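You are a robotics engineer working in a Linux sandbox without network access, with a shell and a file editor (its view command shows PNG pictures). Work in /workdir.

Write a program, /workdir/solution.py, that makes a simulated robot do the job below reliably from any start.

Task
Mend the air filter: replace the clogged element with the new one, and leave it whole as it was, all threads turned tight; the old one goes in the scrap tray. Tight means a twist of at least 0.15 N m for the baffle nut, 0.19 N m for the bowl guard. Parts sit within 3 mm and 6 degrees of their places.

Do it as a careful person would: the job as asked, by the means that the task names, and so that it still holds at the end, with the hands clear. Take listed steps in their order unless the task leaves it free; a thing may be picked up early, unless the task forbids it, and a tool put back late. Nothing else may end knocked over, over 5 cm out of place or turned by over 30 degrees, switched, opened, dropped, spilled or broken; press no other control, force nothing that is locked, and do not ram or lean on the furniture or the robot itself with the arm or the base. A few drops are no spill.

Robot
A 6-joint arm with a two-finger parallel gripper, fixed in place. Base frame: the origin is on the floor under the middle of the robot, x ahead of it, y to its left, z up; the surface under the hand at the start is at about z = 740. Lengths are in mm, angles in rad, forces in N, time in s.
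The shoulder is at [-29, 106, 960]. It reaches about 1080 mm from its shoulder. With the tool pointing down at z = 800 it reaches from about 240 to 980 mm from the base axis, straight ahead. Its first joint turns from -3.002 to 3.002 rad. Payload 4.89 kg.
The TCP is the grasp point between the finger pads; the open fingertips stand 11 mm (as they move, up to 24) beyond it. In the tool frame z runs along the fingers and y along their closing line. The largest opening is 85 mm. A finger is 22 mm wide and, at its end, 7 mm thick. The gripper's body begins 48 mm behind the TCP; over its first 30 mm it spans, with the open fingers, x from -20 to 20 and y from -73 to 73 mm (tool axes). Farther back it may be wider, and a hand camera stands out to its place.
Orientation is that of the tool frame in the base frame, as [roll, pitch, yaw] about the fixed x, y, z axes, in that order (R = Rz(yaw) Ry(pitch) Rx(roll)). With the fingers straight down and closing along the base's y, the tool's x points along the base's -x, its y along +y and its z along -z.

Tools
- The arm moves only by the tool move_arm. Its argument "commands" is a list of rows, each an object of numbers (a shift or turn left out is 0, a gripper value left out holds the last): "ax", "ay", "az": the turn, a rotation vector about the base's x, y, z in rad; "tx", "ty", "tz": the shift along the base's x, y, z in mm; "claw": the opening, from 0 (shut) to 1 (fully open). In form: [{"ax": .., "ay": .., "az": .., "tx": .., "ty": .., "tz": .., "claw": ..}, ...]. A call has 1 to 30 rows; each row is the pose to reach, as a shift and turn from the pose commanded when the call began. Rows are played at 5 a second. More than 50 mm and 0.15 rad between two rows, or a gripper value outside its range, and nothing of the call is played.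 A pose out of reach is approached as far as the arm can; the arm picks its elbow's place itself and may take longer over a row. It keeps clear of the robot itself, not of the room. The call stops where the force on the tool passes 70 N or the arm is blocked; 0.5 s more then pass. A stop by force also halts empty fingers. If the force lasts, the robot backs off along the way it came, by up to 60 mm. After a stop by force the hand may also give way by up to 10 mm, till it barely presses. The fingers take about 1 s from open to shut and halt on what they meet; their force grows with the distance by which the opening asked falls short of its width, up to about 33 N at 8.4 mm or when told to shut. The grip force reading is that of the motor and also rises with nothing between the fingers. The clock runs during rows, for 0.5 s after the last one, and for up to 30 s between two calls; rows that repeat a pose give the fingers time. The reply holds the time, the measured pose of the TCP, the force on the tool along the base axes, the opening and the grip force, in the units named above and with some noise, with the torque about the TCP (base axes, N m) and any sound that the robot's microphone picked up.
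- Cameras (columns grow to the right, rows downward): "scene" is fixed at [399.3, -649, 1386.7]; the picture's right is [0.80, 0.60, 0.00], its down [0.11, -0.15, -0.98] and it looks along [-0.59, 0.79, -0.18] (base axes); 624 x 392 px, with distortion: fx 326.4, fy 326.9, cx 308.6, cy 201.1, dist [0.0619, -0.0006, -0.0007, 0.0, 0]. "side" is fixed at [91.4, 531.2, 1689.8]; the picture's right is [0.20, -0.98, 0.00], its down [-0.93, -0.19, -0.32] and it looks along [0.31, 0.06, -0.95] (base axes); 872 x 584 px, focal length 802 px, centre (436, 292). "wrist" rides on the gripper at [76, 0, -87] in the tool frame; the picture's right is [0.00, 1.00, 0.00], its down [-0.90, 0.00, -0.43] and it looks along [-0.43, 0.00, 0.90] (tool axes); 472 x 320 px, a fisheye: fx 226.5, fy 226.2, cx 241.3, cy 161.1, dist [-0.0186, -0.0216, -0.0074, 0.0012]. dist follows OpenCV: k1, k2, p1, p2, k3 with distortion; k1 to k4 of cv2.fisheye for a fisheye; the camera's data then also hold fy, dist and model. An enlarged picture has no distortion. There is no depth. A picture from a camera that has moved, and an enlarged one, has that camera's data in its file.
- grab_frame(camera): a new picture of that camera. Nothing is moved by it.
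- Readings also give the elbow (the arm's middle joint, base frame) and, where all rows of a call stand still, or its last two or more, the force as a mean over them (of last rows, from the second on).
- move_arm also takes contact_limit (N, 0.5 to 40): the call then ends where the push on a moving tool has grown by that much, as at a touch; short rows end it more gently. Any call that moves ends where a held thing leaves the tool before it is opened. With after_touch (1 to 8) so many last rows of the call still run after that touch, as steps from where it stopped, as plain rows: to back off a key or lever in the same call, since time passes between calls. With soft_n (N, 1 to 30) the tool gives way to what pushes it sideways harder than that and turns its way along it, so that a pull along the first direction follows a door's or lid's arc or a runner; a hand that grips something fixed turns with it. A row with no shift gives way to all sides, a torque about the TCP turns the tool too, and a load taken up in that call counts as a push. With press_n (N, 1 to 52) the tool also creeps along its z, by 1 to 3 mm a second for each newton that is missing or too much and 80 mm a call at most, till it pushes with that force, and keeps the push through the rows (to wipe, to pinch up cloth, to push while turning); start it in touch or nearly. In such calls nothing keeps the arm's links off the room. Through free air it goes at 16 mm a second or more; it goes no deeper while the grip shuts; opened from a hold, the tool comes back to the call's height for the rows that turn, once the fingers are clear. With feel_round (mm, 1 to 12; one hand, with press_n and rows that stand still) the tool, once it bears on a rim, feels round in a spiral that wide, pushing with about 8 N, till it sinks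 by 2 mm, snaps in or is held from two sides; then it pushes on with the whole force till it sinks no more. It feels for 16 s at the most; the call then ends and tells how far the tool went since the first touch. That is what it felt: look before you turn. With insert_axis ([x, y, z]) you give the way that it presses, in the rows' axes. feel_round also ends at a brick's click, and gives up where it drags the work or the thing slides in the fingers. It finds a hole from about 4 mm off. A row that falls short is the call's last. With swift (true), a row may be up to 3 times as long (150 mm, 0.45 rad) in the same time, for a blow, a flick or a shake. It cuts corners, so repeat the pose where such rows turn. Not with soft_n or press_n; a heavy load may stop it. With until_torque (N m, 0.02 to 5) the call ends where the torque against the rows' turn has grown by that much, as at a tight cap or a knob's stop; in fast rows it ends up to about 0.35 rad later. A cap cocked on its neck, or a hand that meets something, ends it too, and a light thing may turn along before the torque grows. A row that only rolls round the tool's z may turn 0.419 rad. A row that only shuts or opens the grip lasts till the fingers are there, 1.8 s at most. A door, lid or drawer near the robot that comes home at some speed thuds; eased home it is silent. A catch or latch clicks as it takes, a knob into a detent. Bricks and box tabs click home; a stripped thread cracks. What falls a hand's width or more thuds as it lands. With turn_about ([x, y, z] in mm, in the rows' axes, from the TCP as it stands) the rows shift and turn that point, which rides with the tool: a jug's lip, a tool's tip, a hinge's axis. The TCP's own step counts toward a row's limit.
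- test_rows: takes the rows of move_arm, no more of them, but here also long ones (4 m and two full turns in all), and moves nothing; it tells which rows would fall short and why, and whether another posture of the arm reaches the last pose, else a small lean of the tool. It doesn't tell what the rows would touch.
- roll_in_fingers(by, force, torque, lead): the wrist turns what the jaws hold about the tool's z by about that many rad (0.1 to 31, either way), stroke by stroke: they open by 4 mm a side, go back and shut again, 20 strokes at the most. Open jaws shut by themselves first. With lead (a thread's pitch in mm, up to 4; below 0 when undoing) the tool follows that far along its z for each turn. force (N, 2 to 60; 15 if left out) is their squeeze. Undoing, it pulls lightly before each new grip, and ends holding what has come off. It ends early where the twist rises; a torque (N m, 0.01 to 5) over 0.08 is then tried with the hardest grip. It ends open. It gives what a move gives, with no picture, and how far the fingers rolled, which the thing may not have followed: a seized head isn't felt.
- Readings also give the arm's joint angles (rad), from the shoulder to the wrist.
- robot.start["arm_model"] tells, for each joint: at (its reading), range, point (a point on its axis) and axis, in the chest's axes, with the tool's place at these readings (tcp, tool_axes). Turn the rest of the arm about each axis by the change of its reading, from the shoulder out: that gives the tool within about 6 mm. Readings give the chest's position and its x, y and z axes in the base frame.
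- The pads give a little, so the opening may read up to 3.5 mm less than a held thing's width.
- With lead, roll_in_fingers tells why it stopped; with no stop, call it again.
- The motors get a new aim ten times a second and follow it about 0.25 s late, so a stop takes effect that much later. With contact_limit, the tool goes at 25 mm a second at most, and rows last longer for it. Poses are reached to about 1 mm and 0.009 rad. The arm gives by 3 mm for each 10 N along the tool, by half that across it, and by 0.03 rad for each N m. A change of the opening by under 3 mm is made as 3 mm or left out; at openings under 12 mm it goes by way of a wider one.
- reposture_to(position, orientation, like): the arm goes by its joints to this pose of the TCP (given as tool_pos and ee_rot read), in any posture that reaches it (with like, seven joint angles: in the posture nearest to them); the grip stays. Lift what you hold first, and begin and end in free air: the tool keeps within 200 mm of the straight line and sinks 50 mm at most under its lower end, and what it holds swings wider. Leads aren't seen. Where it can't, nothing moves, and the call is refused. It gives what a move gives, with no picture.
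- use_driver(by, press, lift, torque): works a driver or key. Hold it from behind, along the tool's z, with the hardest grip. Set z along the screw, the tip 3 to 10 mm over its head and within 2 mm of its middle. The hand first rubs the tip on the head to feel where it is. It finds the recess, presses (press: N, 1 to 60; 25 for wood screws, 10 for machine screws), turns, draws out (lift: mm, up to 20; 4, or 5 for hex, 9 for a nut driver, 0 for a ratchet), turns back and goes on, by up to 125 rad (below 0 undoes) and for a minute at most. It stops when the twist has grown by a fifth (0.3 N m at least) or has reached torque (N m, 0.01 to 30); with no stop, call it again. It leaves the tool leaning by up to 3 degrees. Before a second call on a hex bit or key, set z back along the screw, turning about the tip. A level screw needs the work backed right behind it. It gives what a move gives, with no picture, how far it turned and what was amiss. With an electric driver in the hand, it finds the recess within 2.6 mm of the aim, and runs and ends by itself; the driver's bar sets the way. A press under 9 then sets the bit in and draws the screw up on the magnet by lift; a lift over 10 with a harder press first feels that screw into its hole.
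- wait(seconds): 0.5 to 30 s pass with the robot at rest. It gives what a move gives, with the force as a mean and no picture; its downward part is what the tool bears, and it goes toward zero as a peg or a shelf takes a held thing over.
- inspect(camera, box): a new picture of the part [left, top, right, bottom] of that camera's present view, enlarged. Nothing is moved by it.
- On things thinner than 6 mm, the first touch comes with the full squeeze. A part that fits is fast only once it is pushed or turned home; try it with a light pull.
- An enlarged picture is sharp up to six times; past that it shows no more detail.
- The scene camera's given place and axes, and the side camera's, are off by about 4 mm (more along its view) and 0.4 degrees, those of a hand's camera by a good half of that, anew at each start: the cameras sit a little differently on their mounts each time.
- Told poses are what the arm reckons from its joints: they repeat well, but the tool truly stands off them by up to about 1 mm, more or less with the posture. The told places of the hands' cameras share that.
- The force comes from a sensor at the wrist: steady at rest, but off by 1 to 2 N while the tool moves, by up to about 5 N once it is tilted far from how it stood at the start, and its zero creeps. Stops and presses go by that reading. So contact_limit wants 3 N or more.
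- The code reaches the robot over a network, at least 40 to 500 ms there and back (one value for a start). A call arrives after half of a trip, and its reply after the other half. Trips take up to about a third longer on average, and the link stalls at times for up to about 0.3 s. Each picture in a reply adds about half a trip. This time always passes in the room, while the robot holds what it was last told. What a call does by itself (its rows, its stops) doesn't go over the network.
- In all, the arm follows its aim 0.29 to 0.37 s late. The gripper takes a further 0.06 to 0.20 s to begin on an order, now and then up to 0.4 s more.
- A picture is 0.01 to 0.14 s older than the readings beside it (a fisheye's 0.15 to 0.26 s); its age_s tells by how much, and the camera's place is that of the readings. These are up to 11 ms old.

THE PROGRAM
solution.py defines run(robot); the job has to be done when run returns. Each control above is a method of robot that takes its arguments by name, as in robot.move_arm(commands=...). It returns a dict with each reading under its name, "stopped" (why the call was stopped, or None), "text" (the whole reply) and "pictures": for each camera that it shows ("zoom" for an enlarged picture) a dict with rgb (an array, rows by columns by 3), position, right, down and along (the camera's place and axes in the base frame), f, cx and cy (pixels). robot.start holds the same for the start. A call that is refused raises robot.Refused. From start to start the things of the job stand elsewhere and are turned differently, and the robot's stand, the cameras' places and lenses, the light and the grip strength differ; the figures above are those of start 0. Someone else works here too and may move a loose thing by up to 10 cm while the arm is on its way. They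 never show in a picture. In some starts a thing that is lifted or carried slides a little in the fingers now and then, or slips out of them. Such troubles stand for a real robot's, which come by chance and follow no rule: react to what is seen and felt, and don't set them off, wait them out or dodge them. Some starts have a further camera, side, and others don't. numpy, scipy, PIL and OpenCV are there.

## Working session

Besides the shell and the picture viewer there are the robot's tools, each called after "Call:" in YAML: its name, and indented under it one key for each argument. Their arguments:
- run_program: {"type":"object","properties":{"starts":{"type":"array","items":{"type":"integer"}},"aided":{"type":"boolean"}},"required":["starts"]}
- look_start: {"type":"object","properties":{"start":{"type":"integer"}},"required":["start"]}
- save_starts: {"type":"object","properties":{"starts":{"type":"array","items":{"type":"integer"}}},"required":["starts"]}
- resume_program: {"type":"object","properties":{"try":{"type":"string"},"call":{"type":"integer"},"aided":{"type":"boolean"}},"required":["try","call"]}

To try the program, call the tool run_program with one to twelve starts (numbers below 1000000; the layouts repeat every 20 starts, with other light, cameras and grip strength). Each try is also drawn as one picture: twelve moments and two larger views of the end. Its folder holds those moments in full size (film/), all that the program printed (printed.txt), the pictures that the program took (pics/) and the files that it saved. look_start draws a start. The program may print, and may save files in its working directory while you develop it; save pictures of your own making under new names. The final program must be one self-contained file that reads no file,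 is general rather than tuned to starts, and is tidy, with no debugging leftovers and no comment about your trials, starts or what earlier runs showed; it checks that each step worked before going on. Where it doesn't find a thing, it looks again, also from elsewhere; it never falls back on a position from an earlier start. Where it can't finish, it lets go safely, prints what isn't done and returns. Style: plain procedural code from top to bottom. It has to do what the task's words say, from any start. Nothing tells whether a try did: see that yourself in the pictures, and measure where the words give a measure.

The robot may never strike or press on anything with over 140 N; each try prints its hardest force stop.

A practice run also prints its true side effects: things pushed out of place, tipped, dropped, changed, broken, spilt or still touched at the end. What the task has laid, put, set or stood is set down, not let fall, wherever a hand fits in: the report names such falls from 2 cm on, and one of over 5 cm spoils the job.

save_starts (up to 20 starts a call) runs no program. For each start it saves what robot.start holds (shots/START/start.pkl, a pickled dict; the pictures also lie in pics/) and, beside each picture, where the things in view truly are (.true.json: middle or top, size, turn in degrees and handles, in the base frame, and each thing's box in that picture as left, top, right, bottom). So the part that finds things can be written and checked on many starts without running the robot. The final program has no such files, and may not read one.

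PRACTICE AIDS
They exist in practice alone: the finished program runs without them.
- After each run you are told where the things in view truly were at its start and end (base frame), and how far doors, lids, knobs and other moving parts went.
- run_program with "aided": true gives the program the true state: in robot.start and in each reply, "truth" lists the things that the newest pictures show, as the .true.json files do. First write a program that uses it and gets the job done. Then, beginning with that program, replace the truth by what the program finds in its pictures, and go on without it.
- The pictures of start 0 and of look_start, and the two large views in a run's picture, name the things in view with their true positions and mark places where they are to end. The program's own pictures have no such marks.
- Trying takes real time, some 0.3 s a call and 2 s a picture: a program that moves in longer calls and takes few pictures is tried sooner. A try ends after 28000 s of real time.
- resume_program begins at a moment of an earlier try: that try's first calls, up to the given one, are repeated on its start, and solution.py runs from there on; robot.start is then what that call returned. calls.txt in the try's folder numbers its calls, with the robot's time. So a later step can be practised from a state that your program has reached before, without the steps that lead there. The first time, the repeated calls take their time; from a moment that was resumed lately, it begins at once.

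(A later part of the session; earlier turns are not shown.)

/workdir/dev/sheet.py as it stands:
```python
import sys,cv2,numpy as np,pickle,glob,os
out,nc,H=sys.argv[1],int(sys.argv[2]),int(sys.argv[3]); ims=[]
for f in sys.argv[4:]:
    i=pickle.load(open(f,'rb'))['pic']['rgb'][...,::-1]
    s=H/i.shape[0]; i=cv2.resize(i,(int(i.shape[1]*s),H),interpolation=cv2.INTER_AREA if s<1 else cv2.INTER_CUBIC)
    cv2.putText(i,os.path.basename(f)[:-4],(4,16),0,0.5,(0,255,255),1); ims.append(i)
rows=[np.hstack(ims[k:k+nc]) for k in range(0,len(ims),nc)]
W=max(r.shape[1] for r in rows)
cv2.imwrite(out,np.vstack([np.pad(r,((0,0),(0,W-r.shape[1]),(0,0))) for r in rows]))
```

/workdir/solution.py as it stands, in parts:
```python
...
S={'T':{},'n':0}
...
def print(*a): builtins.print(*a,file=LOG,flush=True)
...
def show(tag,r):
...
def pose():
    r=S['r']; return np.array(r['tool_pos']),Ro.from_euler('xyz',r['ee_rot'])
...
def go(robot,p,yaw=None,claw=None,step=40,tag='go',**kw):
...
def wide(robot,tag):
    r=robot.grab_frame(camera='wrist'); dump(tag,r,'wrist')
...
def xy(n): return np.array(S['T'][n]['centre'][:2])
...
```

View /workdir/view/m.png

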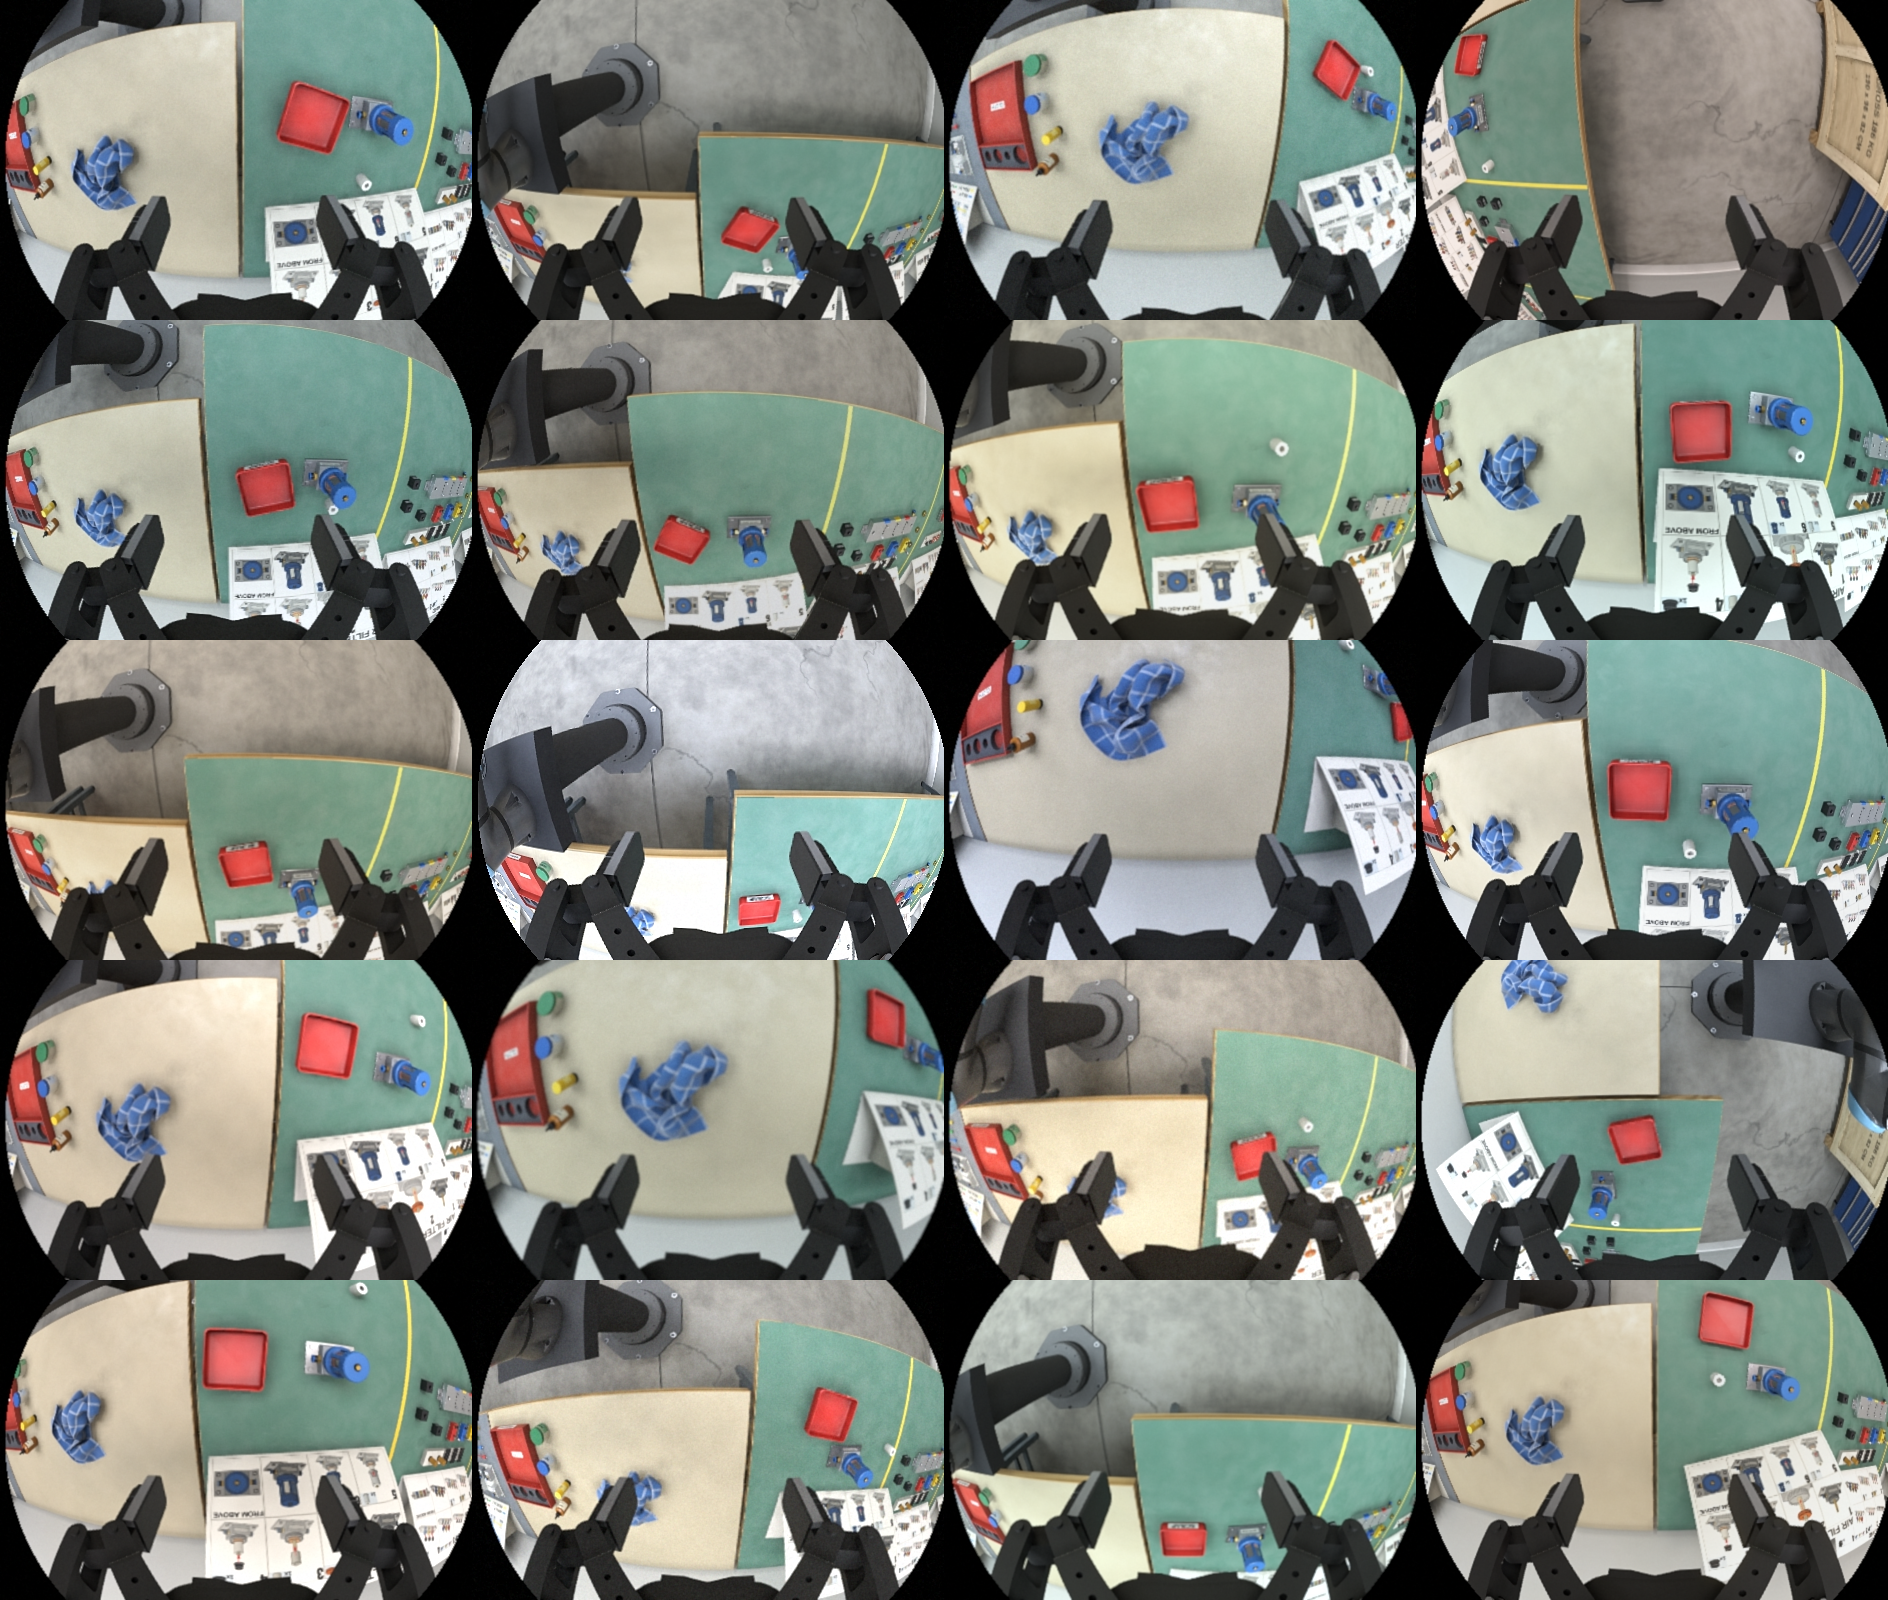

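```bash
cd /workdir; cat > dev/survey.py <<'EOF'
import numpy as np, cv2, pickle
from scipy.spatial.transform import Rotation as Ro
EOF
sed -n '3,58p' dev/collect.py | sed 's/^    print(tag.*/    pass/; s/print(.   !!MOVED.*/pass/' >> dev/survey.py
cat >> dev/survey.py <<'EOF'
EOF
grep -n "^def " dev/survey.py; tail -5 dev/survey.py
```

```text
5:def truth(r,tag):
11:def show(tag,r):
20:def down(yaw): return Ro.from_euler('xyz',[np.pi,0,np.pi+yaw])
21:def pose():
23:def yawnow():
26:def go(robot,p,yaw=None,claw=None,step=40,tag='go',**kw):
41:def grip(robot,c): return show('grip',robot.move_arm(commands=[dict(claw=c)]))
42:def proj(c,P):
46:def dump(tag,r,key):
51:def wide(robot,tag):
53:def zoom(robot,P,mm,tag):
58:def xy(n): return np.array(S['T'][n]['centre'][:2])
    p,R=pose(); c=dict(S['c0']); c['position']=p+R.apply(S['cp'])
    for k in ('right','down','along'): c[k]=R.apply(S['c'+k])
    u,v=proj(c,P); half=max(40,c['f']*mm/np.linalg.norm(P-c['position']))
    r=robot.inspect(camera='wrist',box=[int(max(0,u-half)),int(max(0,v-half)),int(min(472,u+half)),int(min(320,v+half))]); dump(tag,r,'zoom')
def xy(n): return np.array(S['T'][n]['centre'][:2])
```

```bash
cd /workdir; cat >> dev/survey.py <<'EOF'
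def at(q,z): return np.r_[q,z]
def azi(q): return np.arctan2(q[1],q[0]-60)
def project(pic,points):
    axes=np.column_stack([pic['right'],pic['down'],pic['along']])
    x,y,z=np.moveaxis((points-pic['position'])@axes,-1,0)
    r=np.hypot(x,y)+1e-9; th=np.minimum(np.arctan2(r,z),1.35)
    s=th*np.polyval(list(pic['dist'][::-1])+[1],th**2)/r
    return np.stack([pic['cx']+pic['f']*s*x,pic['cy']+pic.get('fy',pic['f'])*s*y],-1).astype('f4')
def run(robot):
    show('s',robot.start); c=S['c0']=robot.start['pictures']['wrist']; p,R=pose()
    S['cp']=R.inv().apply(c['position']-p)
    for k in ('right','down','along'): S['c'+k]=R.inv().apply(c[k])
    X,Y=np.meshgrid(np.arange(-900,900,10.),np.arange(-900,900,10.))
    uv=project(c,np.dstack([X,Y,0*X+740])); im=cv2.remap(c['rgb'],uv[...,0],uv[...,1],1)
    h,s,v=cv2.split(cv2.cvtColor(im.astype('f4')/255,cv2.COLOR_RGB2HSV))
    m=(h>125)&(h<190)&(s>.13)&(s<.5)&(v>.25)&(np.hypot(X-60,Y)<900)
    a=azi([np.median(X[m]),np.median(Y[m])])
    go(robot,at(p[:2],1080)); go(robot,[60+600*np.cos(a),600*np.sin(a),1080],a); robot.wait(seconds=.5); wide(robot,'first')
    F=xy('bowl guard'); a2=azi(F); u=np.array([np.cos(a2),np.sin(a2)]); print(a,a2)
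    go(robot,at(F-u*110,1050),a2); robot.wait(seconds=.5); wide(robot,'survey')
    go(robot,at(F,1000),a2); robot.wait(seconds=.5); wide(robot,'survey')
EOF
cp dev/survey.py solution.py
```

```text
(no output)
```

Call:
run_program:
  starts: [100,101,102,103,104,105,106,107,108,109]
  aided: true

```text
start 100: the program ran to its end; ended at 11 s after 10 calls; force stops 0; side effects: none; picture: runs/011_start100/film.png
truly, at the start (base frame, mm): swirl ring middle [357.0, 680.0, 788.0], turned -90.0 degrees; new element middle [506.0, 685.0, 757.0], turned 58.0 degrees; filter bowl middle [357.0, 680.0, 822.0], turned -90.0 degrees; bowl guard middle [357.0, 680.0, 817.0], turned -90.0 degrees; clogged element middle [357.0, 680.0, 809.0], turned -90.0 degrees; filter scrap top [370.0, 546.0, 744.0], turned -105.0 degrees; blue cloth middle [483.0, 109.0, 762.0], its own corners [[404.0, 168.0, 756.0], [462.0, 105.0, 741.0], [422.0, 50.0, 760.0], [570.0, 173.0, 741.0]], 26% lying open; scrap tray middle [370.0, 546.0, 755.0], turned -105.0 degrees
truly, at the end (base frame, mm): new element middle [506.0, 685.0, 757.0], turned 58.0 degrees; filter bowl middle [357.0, 680.0, 822.0], turned -90.0 degrees; bowl guard middle [357.0, 680.0, 817.0], turned -90.0 degrees; clogged element middle [357.0, 680.0, 809.0], turned -90.0 degrees; filter scrap top [370.0, 546.0, 744.0], turned -105.0 degrees; scrap tray middle [370.0, 546.0, 755.0], turned -105.0 degrees; air filter leaflet middle [652.0, 685.0, 873.0], turned -86.0 degrees; solenoid coil middle [377.0, 963.0, 754.0], turned -90.0 degrees; solenoid coil middle [452.0, 963.0, 754.0], turned -90.0 degrees
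1.1846956024504314 1.159003216703315

start 101: the program ran to its end; ended at 13 s after 10 calls; force stops 0; side effects: none; picture: runs/011_start101/film.png
truly, at the start (base frame, mm): new element middle [428.0, 658.0, 757.0], turned -64.0 degrees; filter bowl middle [357.0, 730.0, 822.0], turned -90.0 degrees; bowl guard middle [357.0, 730.0, 817.0], turned -90.0 degrees; clogged element middle [357.0, 730.0, 809.0], turned -90.0 degrees; filter scrap top [284.0, 591.0, 744.0], turned -115.0 degrees; scrap tray middle [284.0, 591.0, 755.0], turned -115.0 degrees
truly, at the end (base frame, mm): new element middle [428.0, 658.0, 757.0], turned -64.0 degrees; filter bowl middle [357.0, 730.0, 822.0], turned -90.0 degrees; bowl guard middle [357.0, 730.0, 817.0], turned -90.0 degrees; clogged element middle [357.0, 730.0, 809.0], turned -90.0 degrees; filter scrap top [284.0, 591.0, 744.0], turned -115.0 degrees; scrap tray middle [284.0, 591.0, 755.0], turned -115.0 degrees; air filter leaflet middle [617.0, 742.0, 873.0], turned -105.0 degrees; solenoid coil middle [377.0, 1013.0, 754.0], turned -90.0 degrees; solenoid coil middle [452.0, 1013.0, 754.0], turned -90.0 degrees
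1.244437510088134 1.1843993486364686

start 102: the program ran to its end; ended at 11 s after 10 calls; force stops 0; side effects: none; picture: runs/011_start102/film.png
truly, at the start (base frame, mm): swirl ring middle [357.0, 780.0, 788.0], turned -90.0 degrees; new element middle [274.0, 762.0, 757.0], turned -89.0 degrees; filter bowl middle [357.0, 780.0, 822.0], turned -90.0 degrees; bowl guard middle [357.0, 780.0, 817.0], turned -90.0 degrees; clogged element middle [357.0, 780.0, 809.0], turned -90.0 degrees; filter scrap top [297.0, 653.0, 744.0], turned -115.0 degrees
truly, at the end (base frame, mm): swirl ring middle [357.0, 780.0, 788.0], turned -90.0 degrees; new element middle [274.0, 762.0, 757.0], turned -89.0 degrees; filter bowl middle [357.0, 780.0, 822.0], turned -90.0 degrees; bowl guard middle [357.0, 780.0, 817.0], turned -90.0 degrees; clogged element middle [357.0, 780.0, 809.0], turned -90.0 degrees; filter scrap top [297.0, 653.0, 744.0], turned -115.0 degrees; scrap tray middle [297.0, 653.0, 755.0], turned -115.0 degrees; air filter leaflet middle [646.0, 823.0, 873.0], turned -77.0 degrees; solenoid coil middle [377.0, 1063.0, 754.0], turned -90.0 degrees; solenoid coil middle [452.0, 1063.0, 754.0], turned -90.0 degrees
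1.187512179049211 1.2069773191002673

start 103: the program ran to its end; ended at 11 s after 10 calls; force stops 0; side effects: none; picture: runs/011_start103/film.png
truly, at the start (base frame, mm): swirl ring middle [630.0, -407.0, 788.0], turned -180.0 degrees; new element middle [781.0, -400.0, 757.0], turned -106.0 degrees; filter bowl middle [630.0, -407.0, 822.0], turned 180.0 degrees; bowl guard middle [630.0, -407.0, 817.0], turned 180.0 degrees; clogged element middle [630.0, -407.0, 809.0], turned -180.0 degrees; filter scrap top [459.0, -414.0, 744.0], turned 162.0 degrees; scrap tray middle [459.0, -414.0, 755.0], turned 162.0 degrees
truly, at the end (base frame, mm): swirl ring middle [630.0, -407.0, 788.0], turned -180.0 degrees; new element middle [781.0, -400.0, 757.0], turned -106.0 degrees; filter bowl middle [630.0, -407.0, 822.0], turned 180.0 degrees; bowl guard middle [630.0, -407.0, 817.0], turned 180.0 degrees; clogged element middle [630.0, -407.0, 809.0], turned -180.0 degrees; filter scrap top [459.0, -414.0, 744.0], turned 162.0 degrees; scrap tray middle [459.0, -414.0, 755.0], turned 162.0 degrees; air filter leaflet middle [640.0, -673.0, 873.0], turned -174.0 degrees; solenoid coil middle [913.0, -427.0, 754.0], turned -180.0 degrees; solenoid coil middle [913.0, -502.0, 754.0], turned -180.0 degrees
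-0.5375866466587464 -0.6200835108806111

start 104: the program ran to its end; ended at 13 s after 10 calls; force stops 0; side effects: none; picture: runs/011_start104/film.png
truly, at the start (base frame, mm): new element middle [486.0, 753.0, 757.0], turned 125.0 degrees; filter bowl middle [407.0, 730.0, 822.0], turned -90.0 degrees; bowl guard middle [407.0, 730.0, 817.0], turned -90.0 degrees; clogged element middle [407.0, 730.0, 809.0], turned -90.0 degrees; filter scrap top [438.0, 596.0, 744.0], turned -77.0 degrees; scrap tray middle [438.0, 596.0, 755.0], turned -77.0 degrees
truly, at the end (base frame, mm): new element middle [486.0, 753.0, 757.0], turned 125.0 degrees; filter bowl middle [407.0, 730.0, 822.0], turned -90.0 degrees; bowl guard middle [407.0, 730.0, 817.0], turned -90.0 degrees; filter scrap top [438.0, 596.0, 744.0], turned -77.0 degrees; scrap tray middle [438.0, 596.0, 755.0], turned -77.0 degrees; air filter leaflet middle [701.0, 725.0, 873.0], turned -87.0 degrees; solenoid coil middle [427.0, 1013.0, 754.0], turned -90.0 degrees; solenoid coil middle [502.0, 1013.0, 754.0], turned -90.0 degrees
1.2207514385497507 1.1270686061452864

start 105: the program ran to its end; ended at 13 s after 10 calls; force stops 0; side effects: none; picture: runs/011_start105/film.png
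truly, at the start (base frame, mm): swirl ring middle [357.0, 630.0, 788.0], turned -90.0 degrees; new element middle [388.0, 797.0, 757.0], turned 93.0 degrees; filter bowl middle [357.0, 630.0, 822.0], turned -90.0 degrees; bowl guard middle [357.0, 630.0, 817.0], turned -90.0 degrees; clogged element middle [357.0, 630.0, 809.0], turned -90.0 degrees; filter scrap top [390.0, 466.0, 744.0], turned -118.0 degrees
truly, at the end (base frame, mm): swirl ring middle [357.0, 630.0, 788.0], turned -90.0 degrees; new element middle [388.0, 797.0, 757.0], turned 93.0 degrees; filter bowl middle [357.0, 630.0, 822.0], turned -90.0 degrees; bowl guard middle [357.0, 630.0, 817.0], turned -90.0 degrees; clogged element middle [357.0, 630.0, 809.0], turned -90.0 degrees; filter scrap top [390.0, 466.0, 744.0], turned -118.0 degrees; scrap tray middle [390.0, 466.0, 755.0], turned -118.0 degrees; air filter leaflet middle [663.0, 613.0, 873.0], turned -83.0 degrees; solenoid coil middle [377.0, 913.0, 754.0], turned -90.0 degrees; solenoid coil middle [452.0, 913.0, 754.0], turned -90.0 degrees
1.264120007393214 1.1302659861783835

start 106: the program ran to its end; ended at 10 s after 10 calls; force stops 0; side effects: none; picture: runs/011_start106/film.png
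truly, at the start (base frame, mm): swirl ring middle [357.0, 680.0, 788.0], turned -90.0 degrees; new element middle [238.0, 705.0, 757.0], turned -154.0 degrees; filter bowl middle [357.0, 680.0, 822.0], turned -90.0 degrees; bowl guard middle [357.0, 680.0, 817.0], turned -90.0 degrees; clogged element middle [357.0, 680.0, 809.0], turned -90.0 degrees; filter scrap top [364.0, 499.0, 744.0], turned -83.0 degrees; scrap tray middle [364.0, 499.0, 755.0], turned -83.0 degrees; air filter leaflet middle [591.0, 671.0, 873.0], turned -82.0 degrees; blue cloth middle [483.0, 109.0, 762.0], its own corners [[404.0, 168.0, 756.0], [462.0, 105.0, 741.0], [422.0, 50.0, 760.0], [570.0, 173.0, 741.0]], 26% lying open
truly, at the end (base frame, mm): swirl ring middle [357.0, 680.0, 788.0], turned -90.0 degrees; new element middle [238.0, 705.0, 757.0], turned -154.0 degrees; filter bowl middle [357.0, 680.0, 822.0], turned -90.0 degrees; bowl guard middle [357.0, 680.0, 817.0], turned -90.0 degrees; filter scrap top [364.0, 499.0, 744.0], turned -83.0 degrees; air filter leaflet middle [591.0, 671.0, 873.0], turned -82.0 degrees; scrap tray middle [364.0, 499.0, 755.0], turned -83.0 degrees; solenoid coil middle [377.0, 963.0, 754.0], turned -90.0 degrees; solenoid coil middle [452.0, 963.0, 754.0], turned -90.0 degrees
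1.0327521189692719 1.159003216703315

start 107: the program ran to its end; ended at 11 s after 10 calls; force stops 0; side effects: none; picture: runs/011_start107/film.png
truly, at the start (base frame, mm): swirl ring middle [407.0, 630.0, 788.0], turned -90.0 degrees; new element middle [494.0, 701.0, 757.0], turned 160.0 degrees; filter bowl middle [407.0, 630.0, 822.0], turned -90.0 degrees; bowl guard middle [407.0, 630.0, 817.0], turned -90.0 degrees; clogged element middle [407.0, 630.0, 809.0], turned -90.0 degrees; filter scrap top [457.0, 481.0, 744.0], turned -85.0 degrees
truly, at the end (base frame, mm): swirl ring middle [407.0, 630.0, 788.0], turned -90.0 degrees; new element middle [494.0, 701.0, 757.0], turned 160.0 degrees; filter bowl middle [407.0, 630.0, 822.0], turned -90.0 degrees; bowl guard middle [407.0, 630.0, 817.0], turned -90.0 degrees; clogged element middle [407.0, 630.0, 809.0], turned -90.0 degrees; filter scrap top [457.0, 481.0, 744.0], turned -85.0 degrees; air filter leaflet middle [646.0, 607.0, 873.0], turned -94.0 degrees; scrap tray middle [457.0, 481.0, 755.0], turned -85.0 degrees; solenoid coil middle [427.0, 913.0, 754.0], turned -90.0 degrees; solenoid coil middle [502.0, 913.0, 754.0], turned -90.0 degrees
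1.2490457723982544 1.0673439912545473

start 108: the program ran to its end; ended at 12 s after 10 calls; force stops 0; side effects: none; picture: runs/011_start108/film.png
truly, at the start (base frame, mm): new element middle [462.0, 840.0, 757.0], turned 110.0 degrees; filter bowl middle [407.0, 730.0, 822.0], turned -90.0 degrees; bowl guard middle [407.0, 730.0, 817.0], turned -90.0 degrees; clogged element middle [407.0, 730.0, 809.0], turned -90.0 degrees; filter scrap top [345.0, 594.0, 744.0], turned -79.0 degrees; scrap tray middle [345.0, 594.0, 755.0], turned -79.0 degrees
truly, at the end (base frame, mm): new element middle [462.0, 840.0, 757.0], turned 110.0 degrees; filter bowl middle [407.0, 730.0, 822.0], turned -90.0 degrees; bowl guard middle [407.0, 730.0, 817.0], turned -90.0 degrees; clogged element middle [407.0, 730.0, 809.0], turned -90.0 degrees; filter scrap top [345.0, 594.0, 744.0], turned -79.0 degrees; scrap tray middle [345.0, 594.0, 755.0], turned -79.0 degrees; air filter leaflet middle [656.0, 725.0, 873.0], turned -81.0 degrees; solenoid coil middle [427.0, 1013.0, 754.0], turned -90.0 degrees; solenoid coil middle [502.0, 1013.0, 754.0], turned -90.0 degrees
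1.2490457723982544 1.1270686061452864

start 109: the program ran to its end; ended at 11 s after 10 calls; force stops 0; side effects: none; picture: runs/011_start109/film.png
truly, at the start (base frame, mm): swirl ring middle [357.0, 780.0, 788.0], turned -90.0 degrees; new element middle [433.0, 730.0, 757.0], turned 110.0 degrees; filter bowl middle [357.0, 780.0, 822.0], turned -90.0 degrees; bowl guard middle [357.0, 780.0, 817.0], turned -90.0 degrees; clogged element middle [357.0, 780.0, 809.0], turned -90.0 degrees; filter scrap top [385.0, 603.0, 744.0], turned -87.0 degrees
truly, at the end (base frame, mm): swirl ring middle [357.0, 780.0, 788.0], turned -90.0 degrees; new element middle [433.0, 730.0, 757.0], turned 110.0 degrees; filter bowl middle [357.0, 780.0, 822.0], turned -90.0 degrees; bowl guard middle [357.0, 780.0, 817.0], turned -90.0 degrees; clogged element middle [357.0, 780.0, 809.0], turned -90.0 degrees; filter scrap top [385.0, 603.0, 744.0], turned -87.0 degrees; scrap tray middle [385.0, 603.0, 755.0], turned -87.0 degrees; air filter leaflet middle [631.0, 774.0, 873.0], turned -86.0 degrees; solenoid coil middle [377.0, 1063.0, 754.0], turned -90.0 degrees; solenoid coil middle [452.0, 1063.0, 754.0], turned -90.0 degrees
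1.312025434831199 1.2069773191002673
```

Call:
run_program:
  starts: [110,111,112,113,114,115,116,117,118,119]
  aided: true

```text
start 110: the program ran to its end; ended at 13 s after 10 calls; force stops 0; side effects: none; picture: runs/012_start110/film.png
truly, at the start (base frame, mm): new element middle [295.0, 511.0, 757.0], turned 160.0 degrees; filter bowl middle [357.0, 630.0, 822.0], turned -90.0 degrees; bowl guard middle [357.0, 630.0, 817.0], turned -90.0 degrees; clogged element middle [357.0, 630.0, 809.0], turned -90.0 degrees; filter scrap top [428.0, 767.0, 744.0], turned -73.0 degrees; blue cloth middle [483.0, 59.0, 762.0], its own corners [[404.0, 118.0, 756.0], [462.0, 55.0, 741.0], [422.0, 0.0, 760.0], [570.0, 123.0, 741.0]], 26% lying open
truly, at the end (base frame, mm): new element middle [295.0, 511.0, 757.0], turned 160.0 degrees; filter bowl middle [357.0, 630.0, 822.0], turned -90.0 degrees; bowl guard middle [357.0, 630.0, 817.0], turned -90.0 degrees; clogged element middle [357.0, 630.0, 809.0], turned -90.0 degrees; filter scrap top [428.0, 767.0, 744.0], turned -73.0 degrees; scrap tray middle [428.0, 767.0, 755.0], turned -73.0 degrees; air filter leaflet middle [658.0, 652.0, 873.0], turned -86.0 degrees; solenoid coil middle [377.0, 913.0, 754.0], turned -90.0 degrees; solenoid coil middle [452.0, 913.0, 754.0], turned -90.0 degrees
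1.0222469243443686 1.1302659861783835

start 111: the program ran to its end; ended at 10 s after 10 calls; force stops 0; side effects: none; picture: runs/012_start111/film.png
truly, at the start (base frame, mm): swirl ring middle [357.0, 630.0, 788.0], turned -90.0 degrees; new element middle [466.0, 561.0, 757.0], turned -158.0 degrees; filter bowl middle [357.0, 630.0, 822.0], turned -90.0 degrees; bowl guard middle [357.0, 630.0, 817.0], turned -90.0 degrees; clogged element middle [357.0, 630.0, 809.0], turned -90.0 degrees; filter scrap top [333.0, 461.0, 744.0], turned -93.0 degrees; scrap tray middle [333.0, 461.0, 755.0], turned -93.0 degrees; air filter leaflet middle [640.0, 661.0, 873.0], turned -95.0 degrees
truly, at the end (base frame, mm): swirl ring middle [357.0, 630.0, 788.0], turned -90.0 degrees; new element middle [466.0, 561.0, 757.0], turned -158.0 degrees; filter bowl middle [357.0, 630.0, 822.0], turned -90.0 degrees; bowl guard middle [357.0, 630.0, 817.0], turned -90.0 degrees; clogged element middle [357.0, 630.0, 809.0], turned -90.0 degrees; filter scrap top [333.0, 461.0, 744.0], turned -93.0 degrees; scrap tray middle [333.0, 461.0, 755.0], turned -93.0 degrees; air filter leaflet middle [640.0, 661.0, 873.0], turned -95.0 degrees; solenoid coil middle [377.0, 913.0, 754.0], turned -90.0 degrees; solenoid coil middle [452.0, 913.0, 754.0], turned -90.0 degrees
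0.9986026827869026 1.1302659861783835

start 112: the program ran to its end; ended at 12 s after 10 calls; force stops 0; side effects: none; picture: runs/012_start112/film.png
truly, at the start (base frame, mm): new element middle [228.0, 840.0, 757.0], turned 115.0 degrees; filter bowl middle [357.0, 780.0, 822.0], turned -90.0 degrees; bowl guard middle [357.0, 780.0, 817.0], turned -90.0 degrees; filter scrap top [325.0, 604.0, 744.0], turned -95.0 degrees
truly, at the end (base frame, mm): new element middle [228.0, 840.0, 757.0], turned 115.0 degrees; filter bowl middle [357.0, 780.0, 822.0], turned -90.0 degrees; bowl guard middle [357.0, 780.0, 817.0], turned -90.0 degrees; filter scrap top [325.0, 604.0, 744.0], turned -95.0 degrees; air filter leaflet middle [606.0, 784.0, 873.0], turned -84.0 degrees; scrap tray middle [325.0, 604.0, 755.0], turned -95.0 degrees; solenoid coil middle [377.0, 1063.0, 754.0], turned -90.0 degrees; solenoid coil middle [452.0, 1063.0, 754.0], turned -90.0 degrees
1.3505476034042077 1.2069773191002673

start 113: the program ran to its end; ended at 12 s after 10 calls; force stops 0; side effects: none; picture: runs/012_start113/film.png
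truly, at the start (base frame, mm): swirl ring middle [357.0, 680.0, 788.0], turned -90.0 degrees; new element middle [225.0, 788.0, 757.0], turned -85.0 degrees; filter bowl middle [357.0, 680.0, 822.0], turned -90.0 degrees; baffle nut middle [357.0, 680.0, 834.0], turned -90.0 degrees; bowl guard middle [357.0, 680.0, 817.0], turned -90.0 degrees; clogged element middle [357.0, 680.0, 809.0], turned -90.0 degrees; filter scrap top [310.0, 543.0, 744.0], turned -90.0 degrees; blue cloth middle [483.0, 109.0, 762.0], its own corners [[404.0, 168.0, 756.0], [462.0, 105.0, 741.0], [422.0, 50.0, 760.0], [570.0, 173.0, 741.0]], 26% lying open; sealant stick middle [455.0, -105.0, 774.0], turned -82.0 degrees; oil bottle middle [530.0, -140.0, 787.0], turned -82.0 degrees
truly, at the end (base frame, mm): new element middle [225.0, 788.0, 757.0], turned -85.0 degrees; filter bowl middle [357.0, 680.0, 822.0], turned -90.0 degrees; bowl guard middle [357.0, 680.0, 817.0], turned -90.0 degrees; clogged element middle [357.0, 680.0, 809.0], turned -90.0 degrees; filter scrap top [310.0, 543.0, 744.0], turned -90.0 degrees; air filter leaflet middle [576.0, 712.0, 873.0], turned -90.0 degrees; scrap tray middle [310.0, 543.0, 755.0], turned -90.0 degrees; solenoid coil middle [377.0, 963.0, 754.0], turned -90.0 degrees; solenoid coil middle [452.0, 963.0, 754.0], turned -90.0 degrees
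0.9700825434839029 1.159003216703315

start 114: the program ran to its end; ended at 11 s after 10 calls; force stops 0; side effects: none; picture: runs/012_start114/film.png
truly, at the start (base frame, mm): swirl ring middle [357.0, 780.0, 788.0], turned -90.0 degrees; new element middle [252.0, 755.0, 757.0], turned -133.0 degrees; filter bowl middle [357.0, 780.0, 822.0], turned -90.0 degrees; bowl guard middle [357.0, 780.0, 817.0], turned -90.0 degrees; clogged element middle [357.0, 780.0, 809.0], turned -90.0 degrees; filter scrap top [342.0, 633.0, 744.0], turned -74.0 degrees; scrap tray middle [342.0, 633.0, 755.0], turned -74.0 degrees; air filter leaflet middle [580.0, 771.0, 873.0], turned -86.0 degrees
truly, at the end (base frame, mm): swirl ring middle [357.0, 780.0, 788.0], turned -90.0 degrees; new element middle [252.0, 755.0, 757.0], turned -133.0 degrees; filter bowl middle [357.0, 780.0, 822.0], turned -90.0 degrees; bowl guard middle [357.0, 780.0, 817.0], turned -90.0 degrees; clogged element middle [357.0, 780.0, 809.0], turned -90.0 degrees; filter scrap top [342.0, 633.0, 744.0], turned -74.0 degrees; air filter leaflet middle [580.0, 771.0, 873.0], turned -86.0 degrees; scrap tray middle [342.0, 633.0, 755.0], turned -74.0 degrees; solenoid coil middle [377.0, 1063.0, 754.0], turned -90.0 degrees; solenoid coil middle [452.0, 1063.0, 754.0], turned -90.0 degrees
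1.260034341080988 1.2069773191002673

start 115: the program ran to its end; ended at 10 s after 10 calls; force stops 0; side effects: none; picture: runs/012_start115/film.png
truly, at the start (base frame, mm): swirl ring middle [580.0, -557.0, 788.0], turned -180.0 degrees; new element middle [719.0, -538.0, 757.0], turned -174.0 degrees; filter bowl middle [580.0, -557.0, 822.0], turned 180.0 degrees; bowl guard middle [580.0, -557.0, 817.0], turned 180.0 degrees; clogged element middle [580.0, -557.0, 809.0], turned -180.0 degrees; filter scrap top [419.0, -457.0, 744.0], turned -168.0 degrees; scrap tray middle [419.0, -457.0, 755.0], turned -168.0 degrees
truly, at the end (base frame, mm): swirl ring middle [580.0, -557.0, 788.0], turned -180.0 degrees; new element middle [719.0, -538.0, 757.0], turned -174.0 degrees; filter bowl middle [580.0, -557.0, 822.0], turned 180.0 degrees; bowl guard middle [580.0, -557.0, 817.0], turned 180.0 degrees; clogged element middle [580.0, -557.0, 809.0], turned -180.0 degrees; filter scrap top [419.0, -457.0, 744.0], turned -168.0 degrees; scrap tray middle [419.0, -457.0, 755.0], turned -168.0 degrees; air filter leaflet middle [568.0, -832.0, 873.0], turned -169.0 degrees; solenoid coil middle [863.0, -577.0, 754.0], turned -180.0 degrees; solenoid coil middle [863.0, -652.0, 754.0], turned -180.0 degrees
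-0.7428706287776641 -0.8197393462652588

start 116: the program ran to its end; ended at 15 s after 10 calls; force stops 0; side effects: none; picture: runs/012_start116/film.png
truly, at the start (base frame, mm): new element middle [198.0, 635.0, 757.0], turned -155.0 degrees; filter bowl middle [357.0, 580.0, 822.0], turned -90.0 degrees; bowl guard middle [357.0, 580.0, 817.0], turned -90.0 degrees; clogged element middle [357.0, 580.0, 809.0], turned -90.0 degrees; filter scrap top [363.0, 395.0, 744.0], turned -94.0 degrees
truly, at the end (base frame, mm): new element middle [198.0, 635.0, 757.0], turned -155.0 degrees; filter bowl middle [357.0, 580.0, 822.0], turned -90.0 degrees; bowl guard middle [357.0, 580.0, 817.0], turned -90.0 degrees; filter scrap top [363.0, 395.0, 744.0], turned -94.0 degrees; scrap tray middle [363.0, 395.0, 755.0], turned -94.0 degrees; air filter leaflet middle [653.0, 552.0, 873.0], turned -87.0 degrees; solenoid coil middle [377.0, 863.0, 754.0], turned -90.0 degrees; solenoid coil middle [452.0, 863.0, 754.0], turned -90.0 degrees
1.271020256694917 1.097540228325075

start 117: the program ran to its end; ended at 12 s after 10 calls; force stops 0; side effects: none; picture: runs/012_start117/film.png
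truly, at the start (base frame, mm): swirl ring middle [407.0, 730.0, 788.0], turned -90.0 degrees; new element middle [383.0, 896.0, 757.0], turned -153.0 degrees; filter bowl middle [407.0, 730.0, 822.0], turned -90.0 degrees; bowl guard middle [407.0, 730.0, 817.0], turned -90.0 degrees; clogged element middle [407.0, 730.0, 809.0], turned -90.0 degrees; filter scrap top [292.0, 651.0, 744.0], turned -100.0 degrees
truly, at the end (base frame, mm): swirl ring middle [407.0, 730.0, 788.0], turned -90.0 degrees; new element middle [383.0, 896.0, 757.0], turned -153.0 degrees; filter bowl middle [407.0, 730.0, 822.0], turned -90.0 degrees; bowl guard middle [407.0, 730.0, 817.0], turned -90.0 degrees; clogged element middle [407.0, 730.0, 809.0], turned -90.0 degrees; filter scrap top [292.0, 651.0, 744.0], turned -100.0 degrees; air filter leaflet middle [621.0, 763.0, 873.0], turned -94.0 degrees; scrap tray middle [292.0, 651.0, 755.0], turned -100.0 degrees; solenoid coil middle [427.0, 1013.0, 754.0], turned -90.0 degrees; solenoid coil middle [502.0, 1013.0, 754.0], turned -90.0 degrees
1.0575440539286356 1.1270686061452864

start 118: the program ran to its end; ended at 11 s after 10 calls; force stops 0; side effects: none; picture: runs/012_start118/film.png
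truly, at the start (base frame, mm): new element middle [215.0, 796.0, 757.0], turned -164.0 degrees; filter bowl middle [357.0, 780.0, 822.0], turned -90.0 degrees; bowl guard middle [357.0, 780.0, 817.0], turned -90.0 degrees; clogged element middle [357.0, 780.0, 809.0], turned -90.0 degrees; filter scrap top [361.0, 616.0, 744.0], turned -90.0 degrees
truly, at the end (base frame, mm): new element middle [215.0, 796.0, 757.0], turned -164.0 degrees; filter bowl middle [357.0, 780.0, 822.0], turned -90.0 degrees; bowl guard middle [357.0, 780.0, 817.0], turned -90.0 degrees; filter scrap top [361.0, 616.0, 744.0], turned -90.0 degrees; scrap tray middle [361.0, 616.0, 755.0], turned -90.0 degrees; air filter leaflet middle [653.0, 768.0, 873.0], turned -100.0 degrees; solenoid coil middle [377.0, 1063.0, 754.0], turned -90.0 degrees; solenoid coil middle [452.0, 1063.0, 754.0], turned -90.0 degrees
1.3045442776439713 1.2069773191002673

start 119: the program ran to its end; ended at 11 s after 10 calls; force stops 0; side effects: none; picture: runs/012_start119/film.png
truly, at the start (base frame, mm): new element middle [366.0, 602.0, 757.0], turned 56.0 degrees; filter bowl middle [357.0, 730.0, 822.0], turned -90.0 degrees; bowl guard middle [357.0, 730.0, 817.0], turned -90.0 degrees; filter scrap top [233.0, 617.0, 744.0], turned -96.0 degrees
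truly, at the end (base frame, mm): new element middle [366.0, 602.0, 757.0], turned 56.0 degrees; filter bowl middle [357.0, 730.0, 822.0], turned -90.0 degrees; bowl guard middle [357.0, 730.0, 817.0], turned -90.0 degrees; filter scrap top [233.0, 617.0, 744.0], turned -96.0 degrees; scrap tray middle [233.0, 617.0, 755.0], turned -96.0 degrees; air filter leaflet middle [631.0, 768.0, 873.0], turned -75.0 degrees; solenoid coil middle [377.0, 1013.0, 754.0], turned -90.0 degrees; solenoid coil middle [452.0, 1013.0, 754.0], turned -90.0 degrees
1.1700028782196619 1.1843993486364686
```

```bash
cd /workdir; python3 dev/sheet.py view/m.png 4 320 runs/01[12]_*/d02_survey.pkl; sed -i 's/cv2.putText(i,os.path.basename(f)\[:-4\]/cv2.putText(i,f.split("start")[-1][:-4]/' dev/sheet.py; python3 dev/sheet.py view/m.png 4 320 runs/01[12]_*/d02_survey.pkl; grep -n -B3 -A6 "left the tool" runs/010_*/printed.txt | cut -c1-330 | head -40
```

```text
(no output)
```

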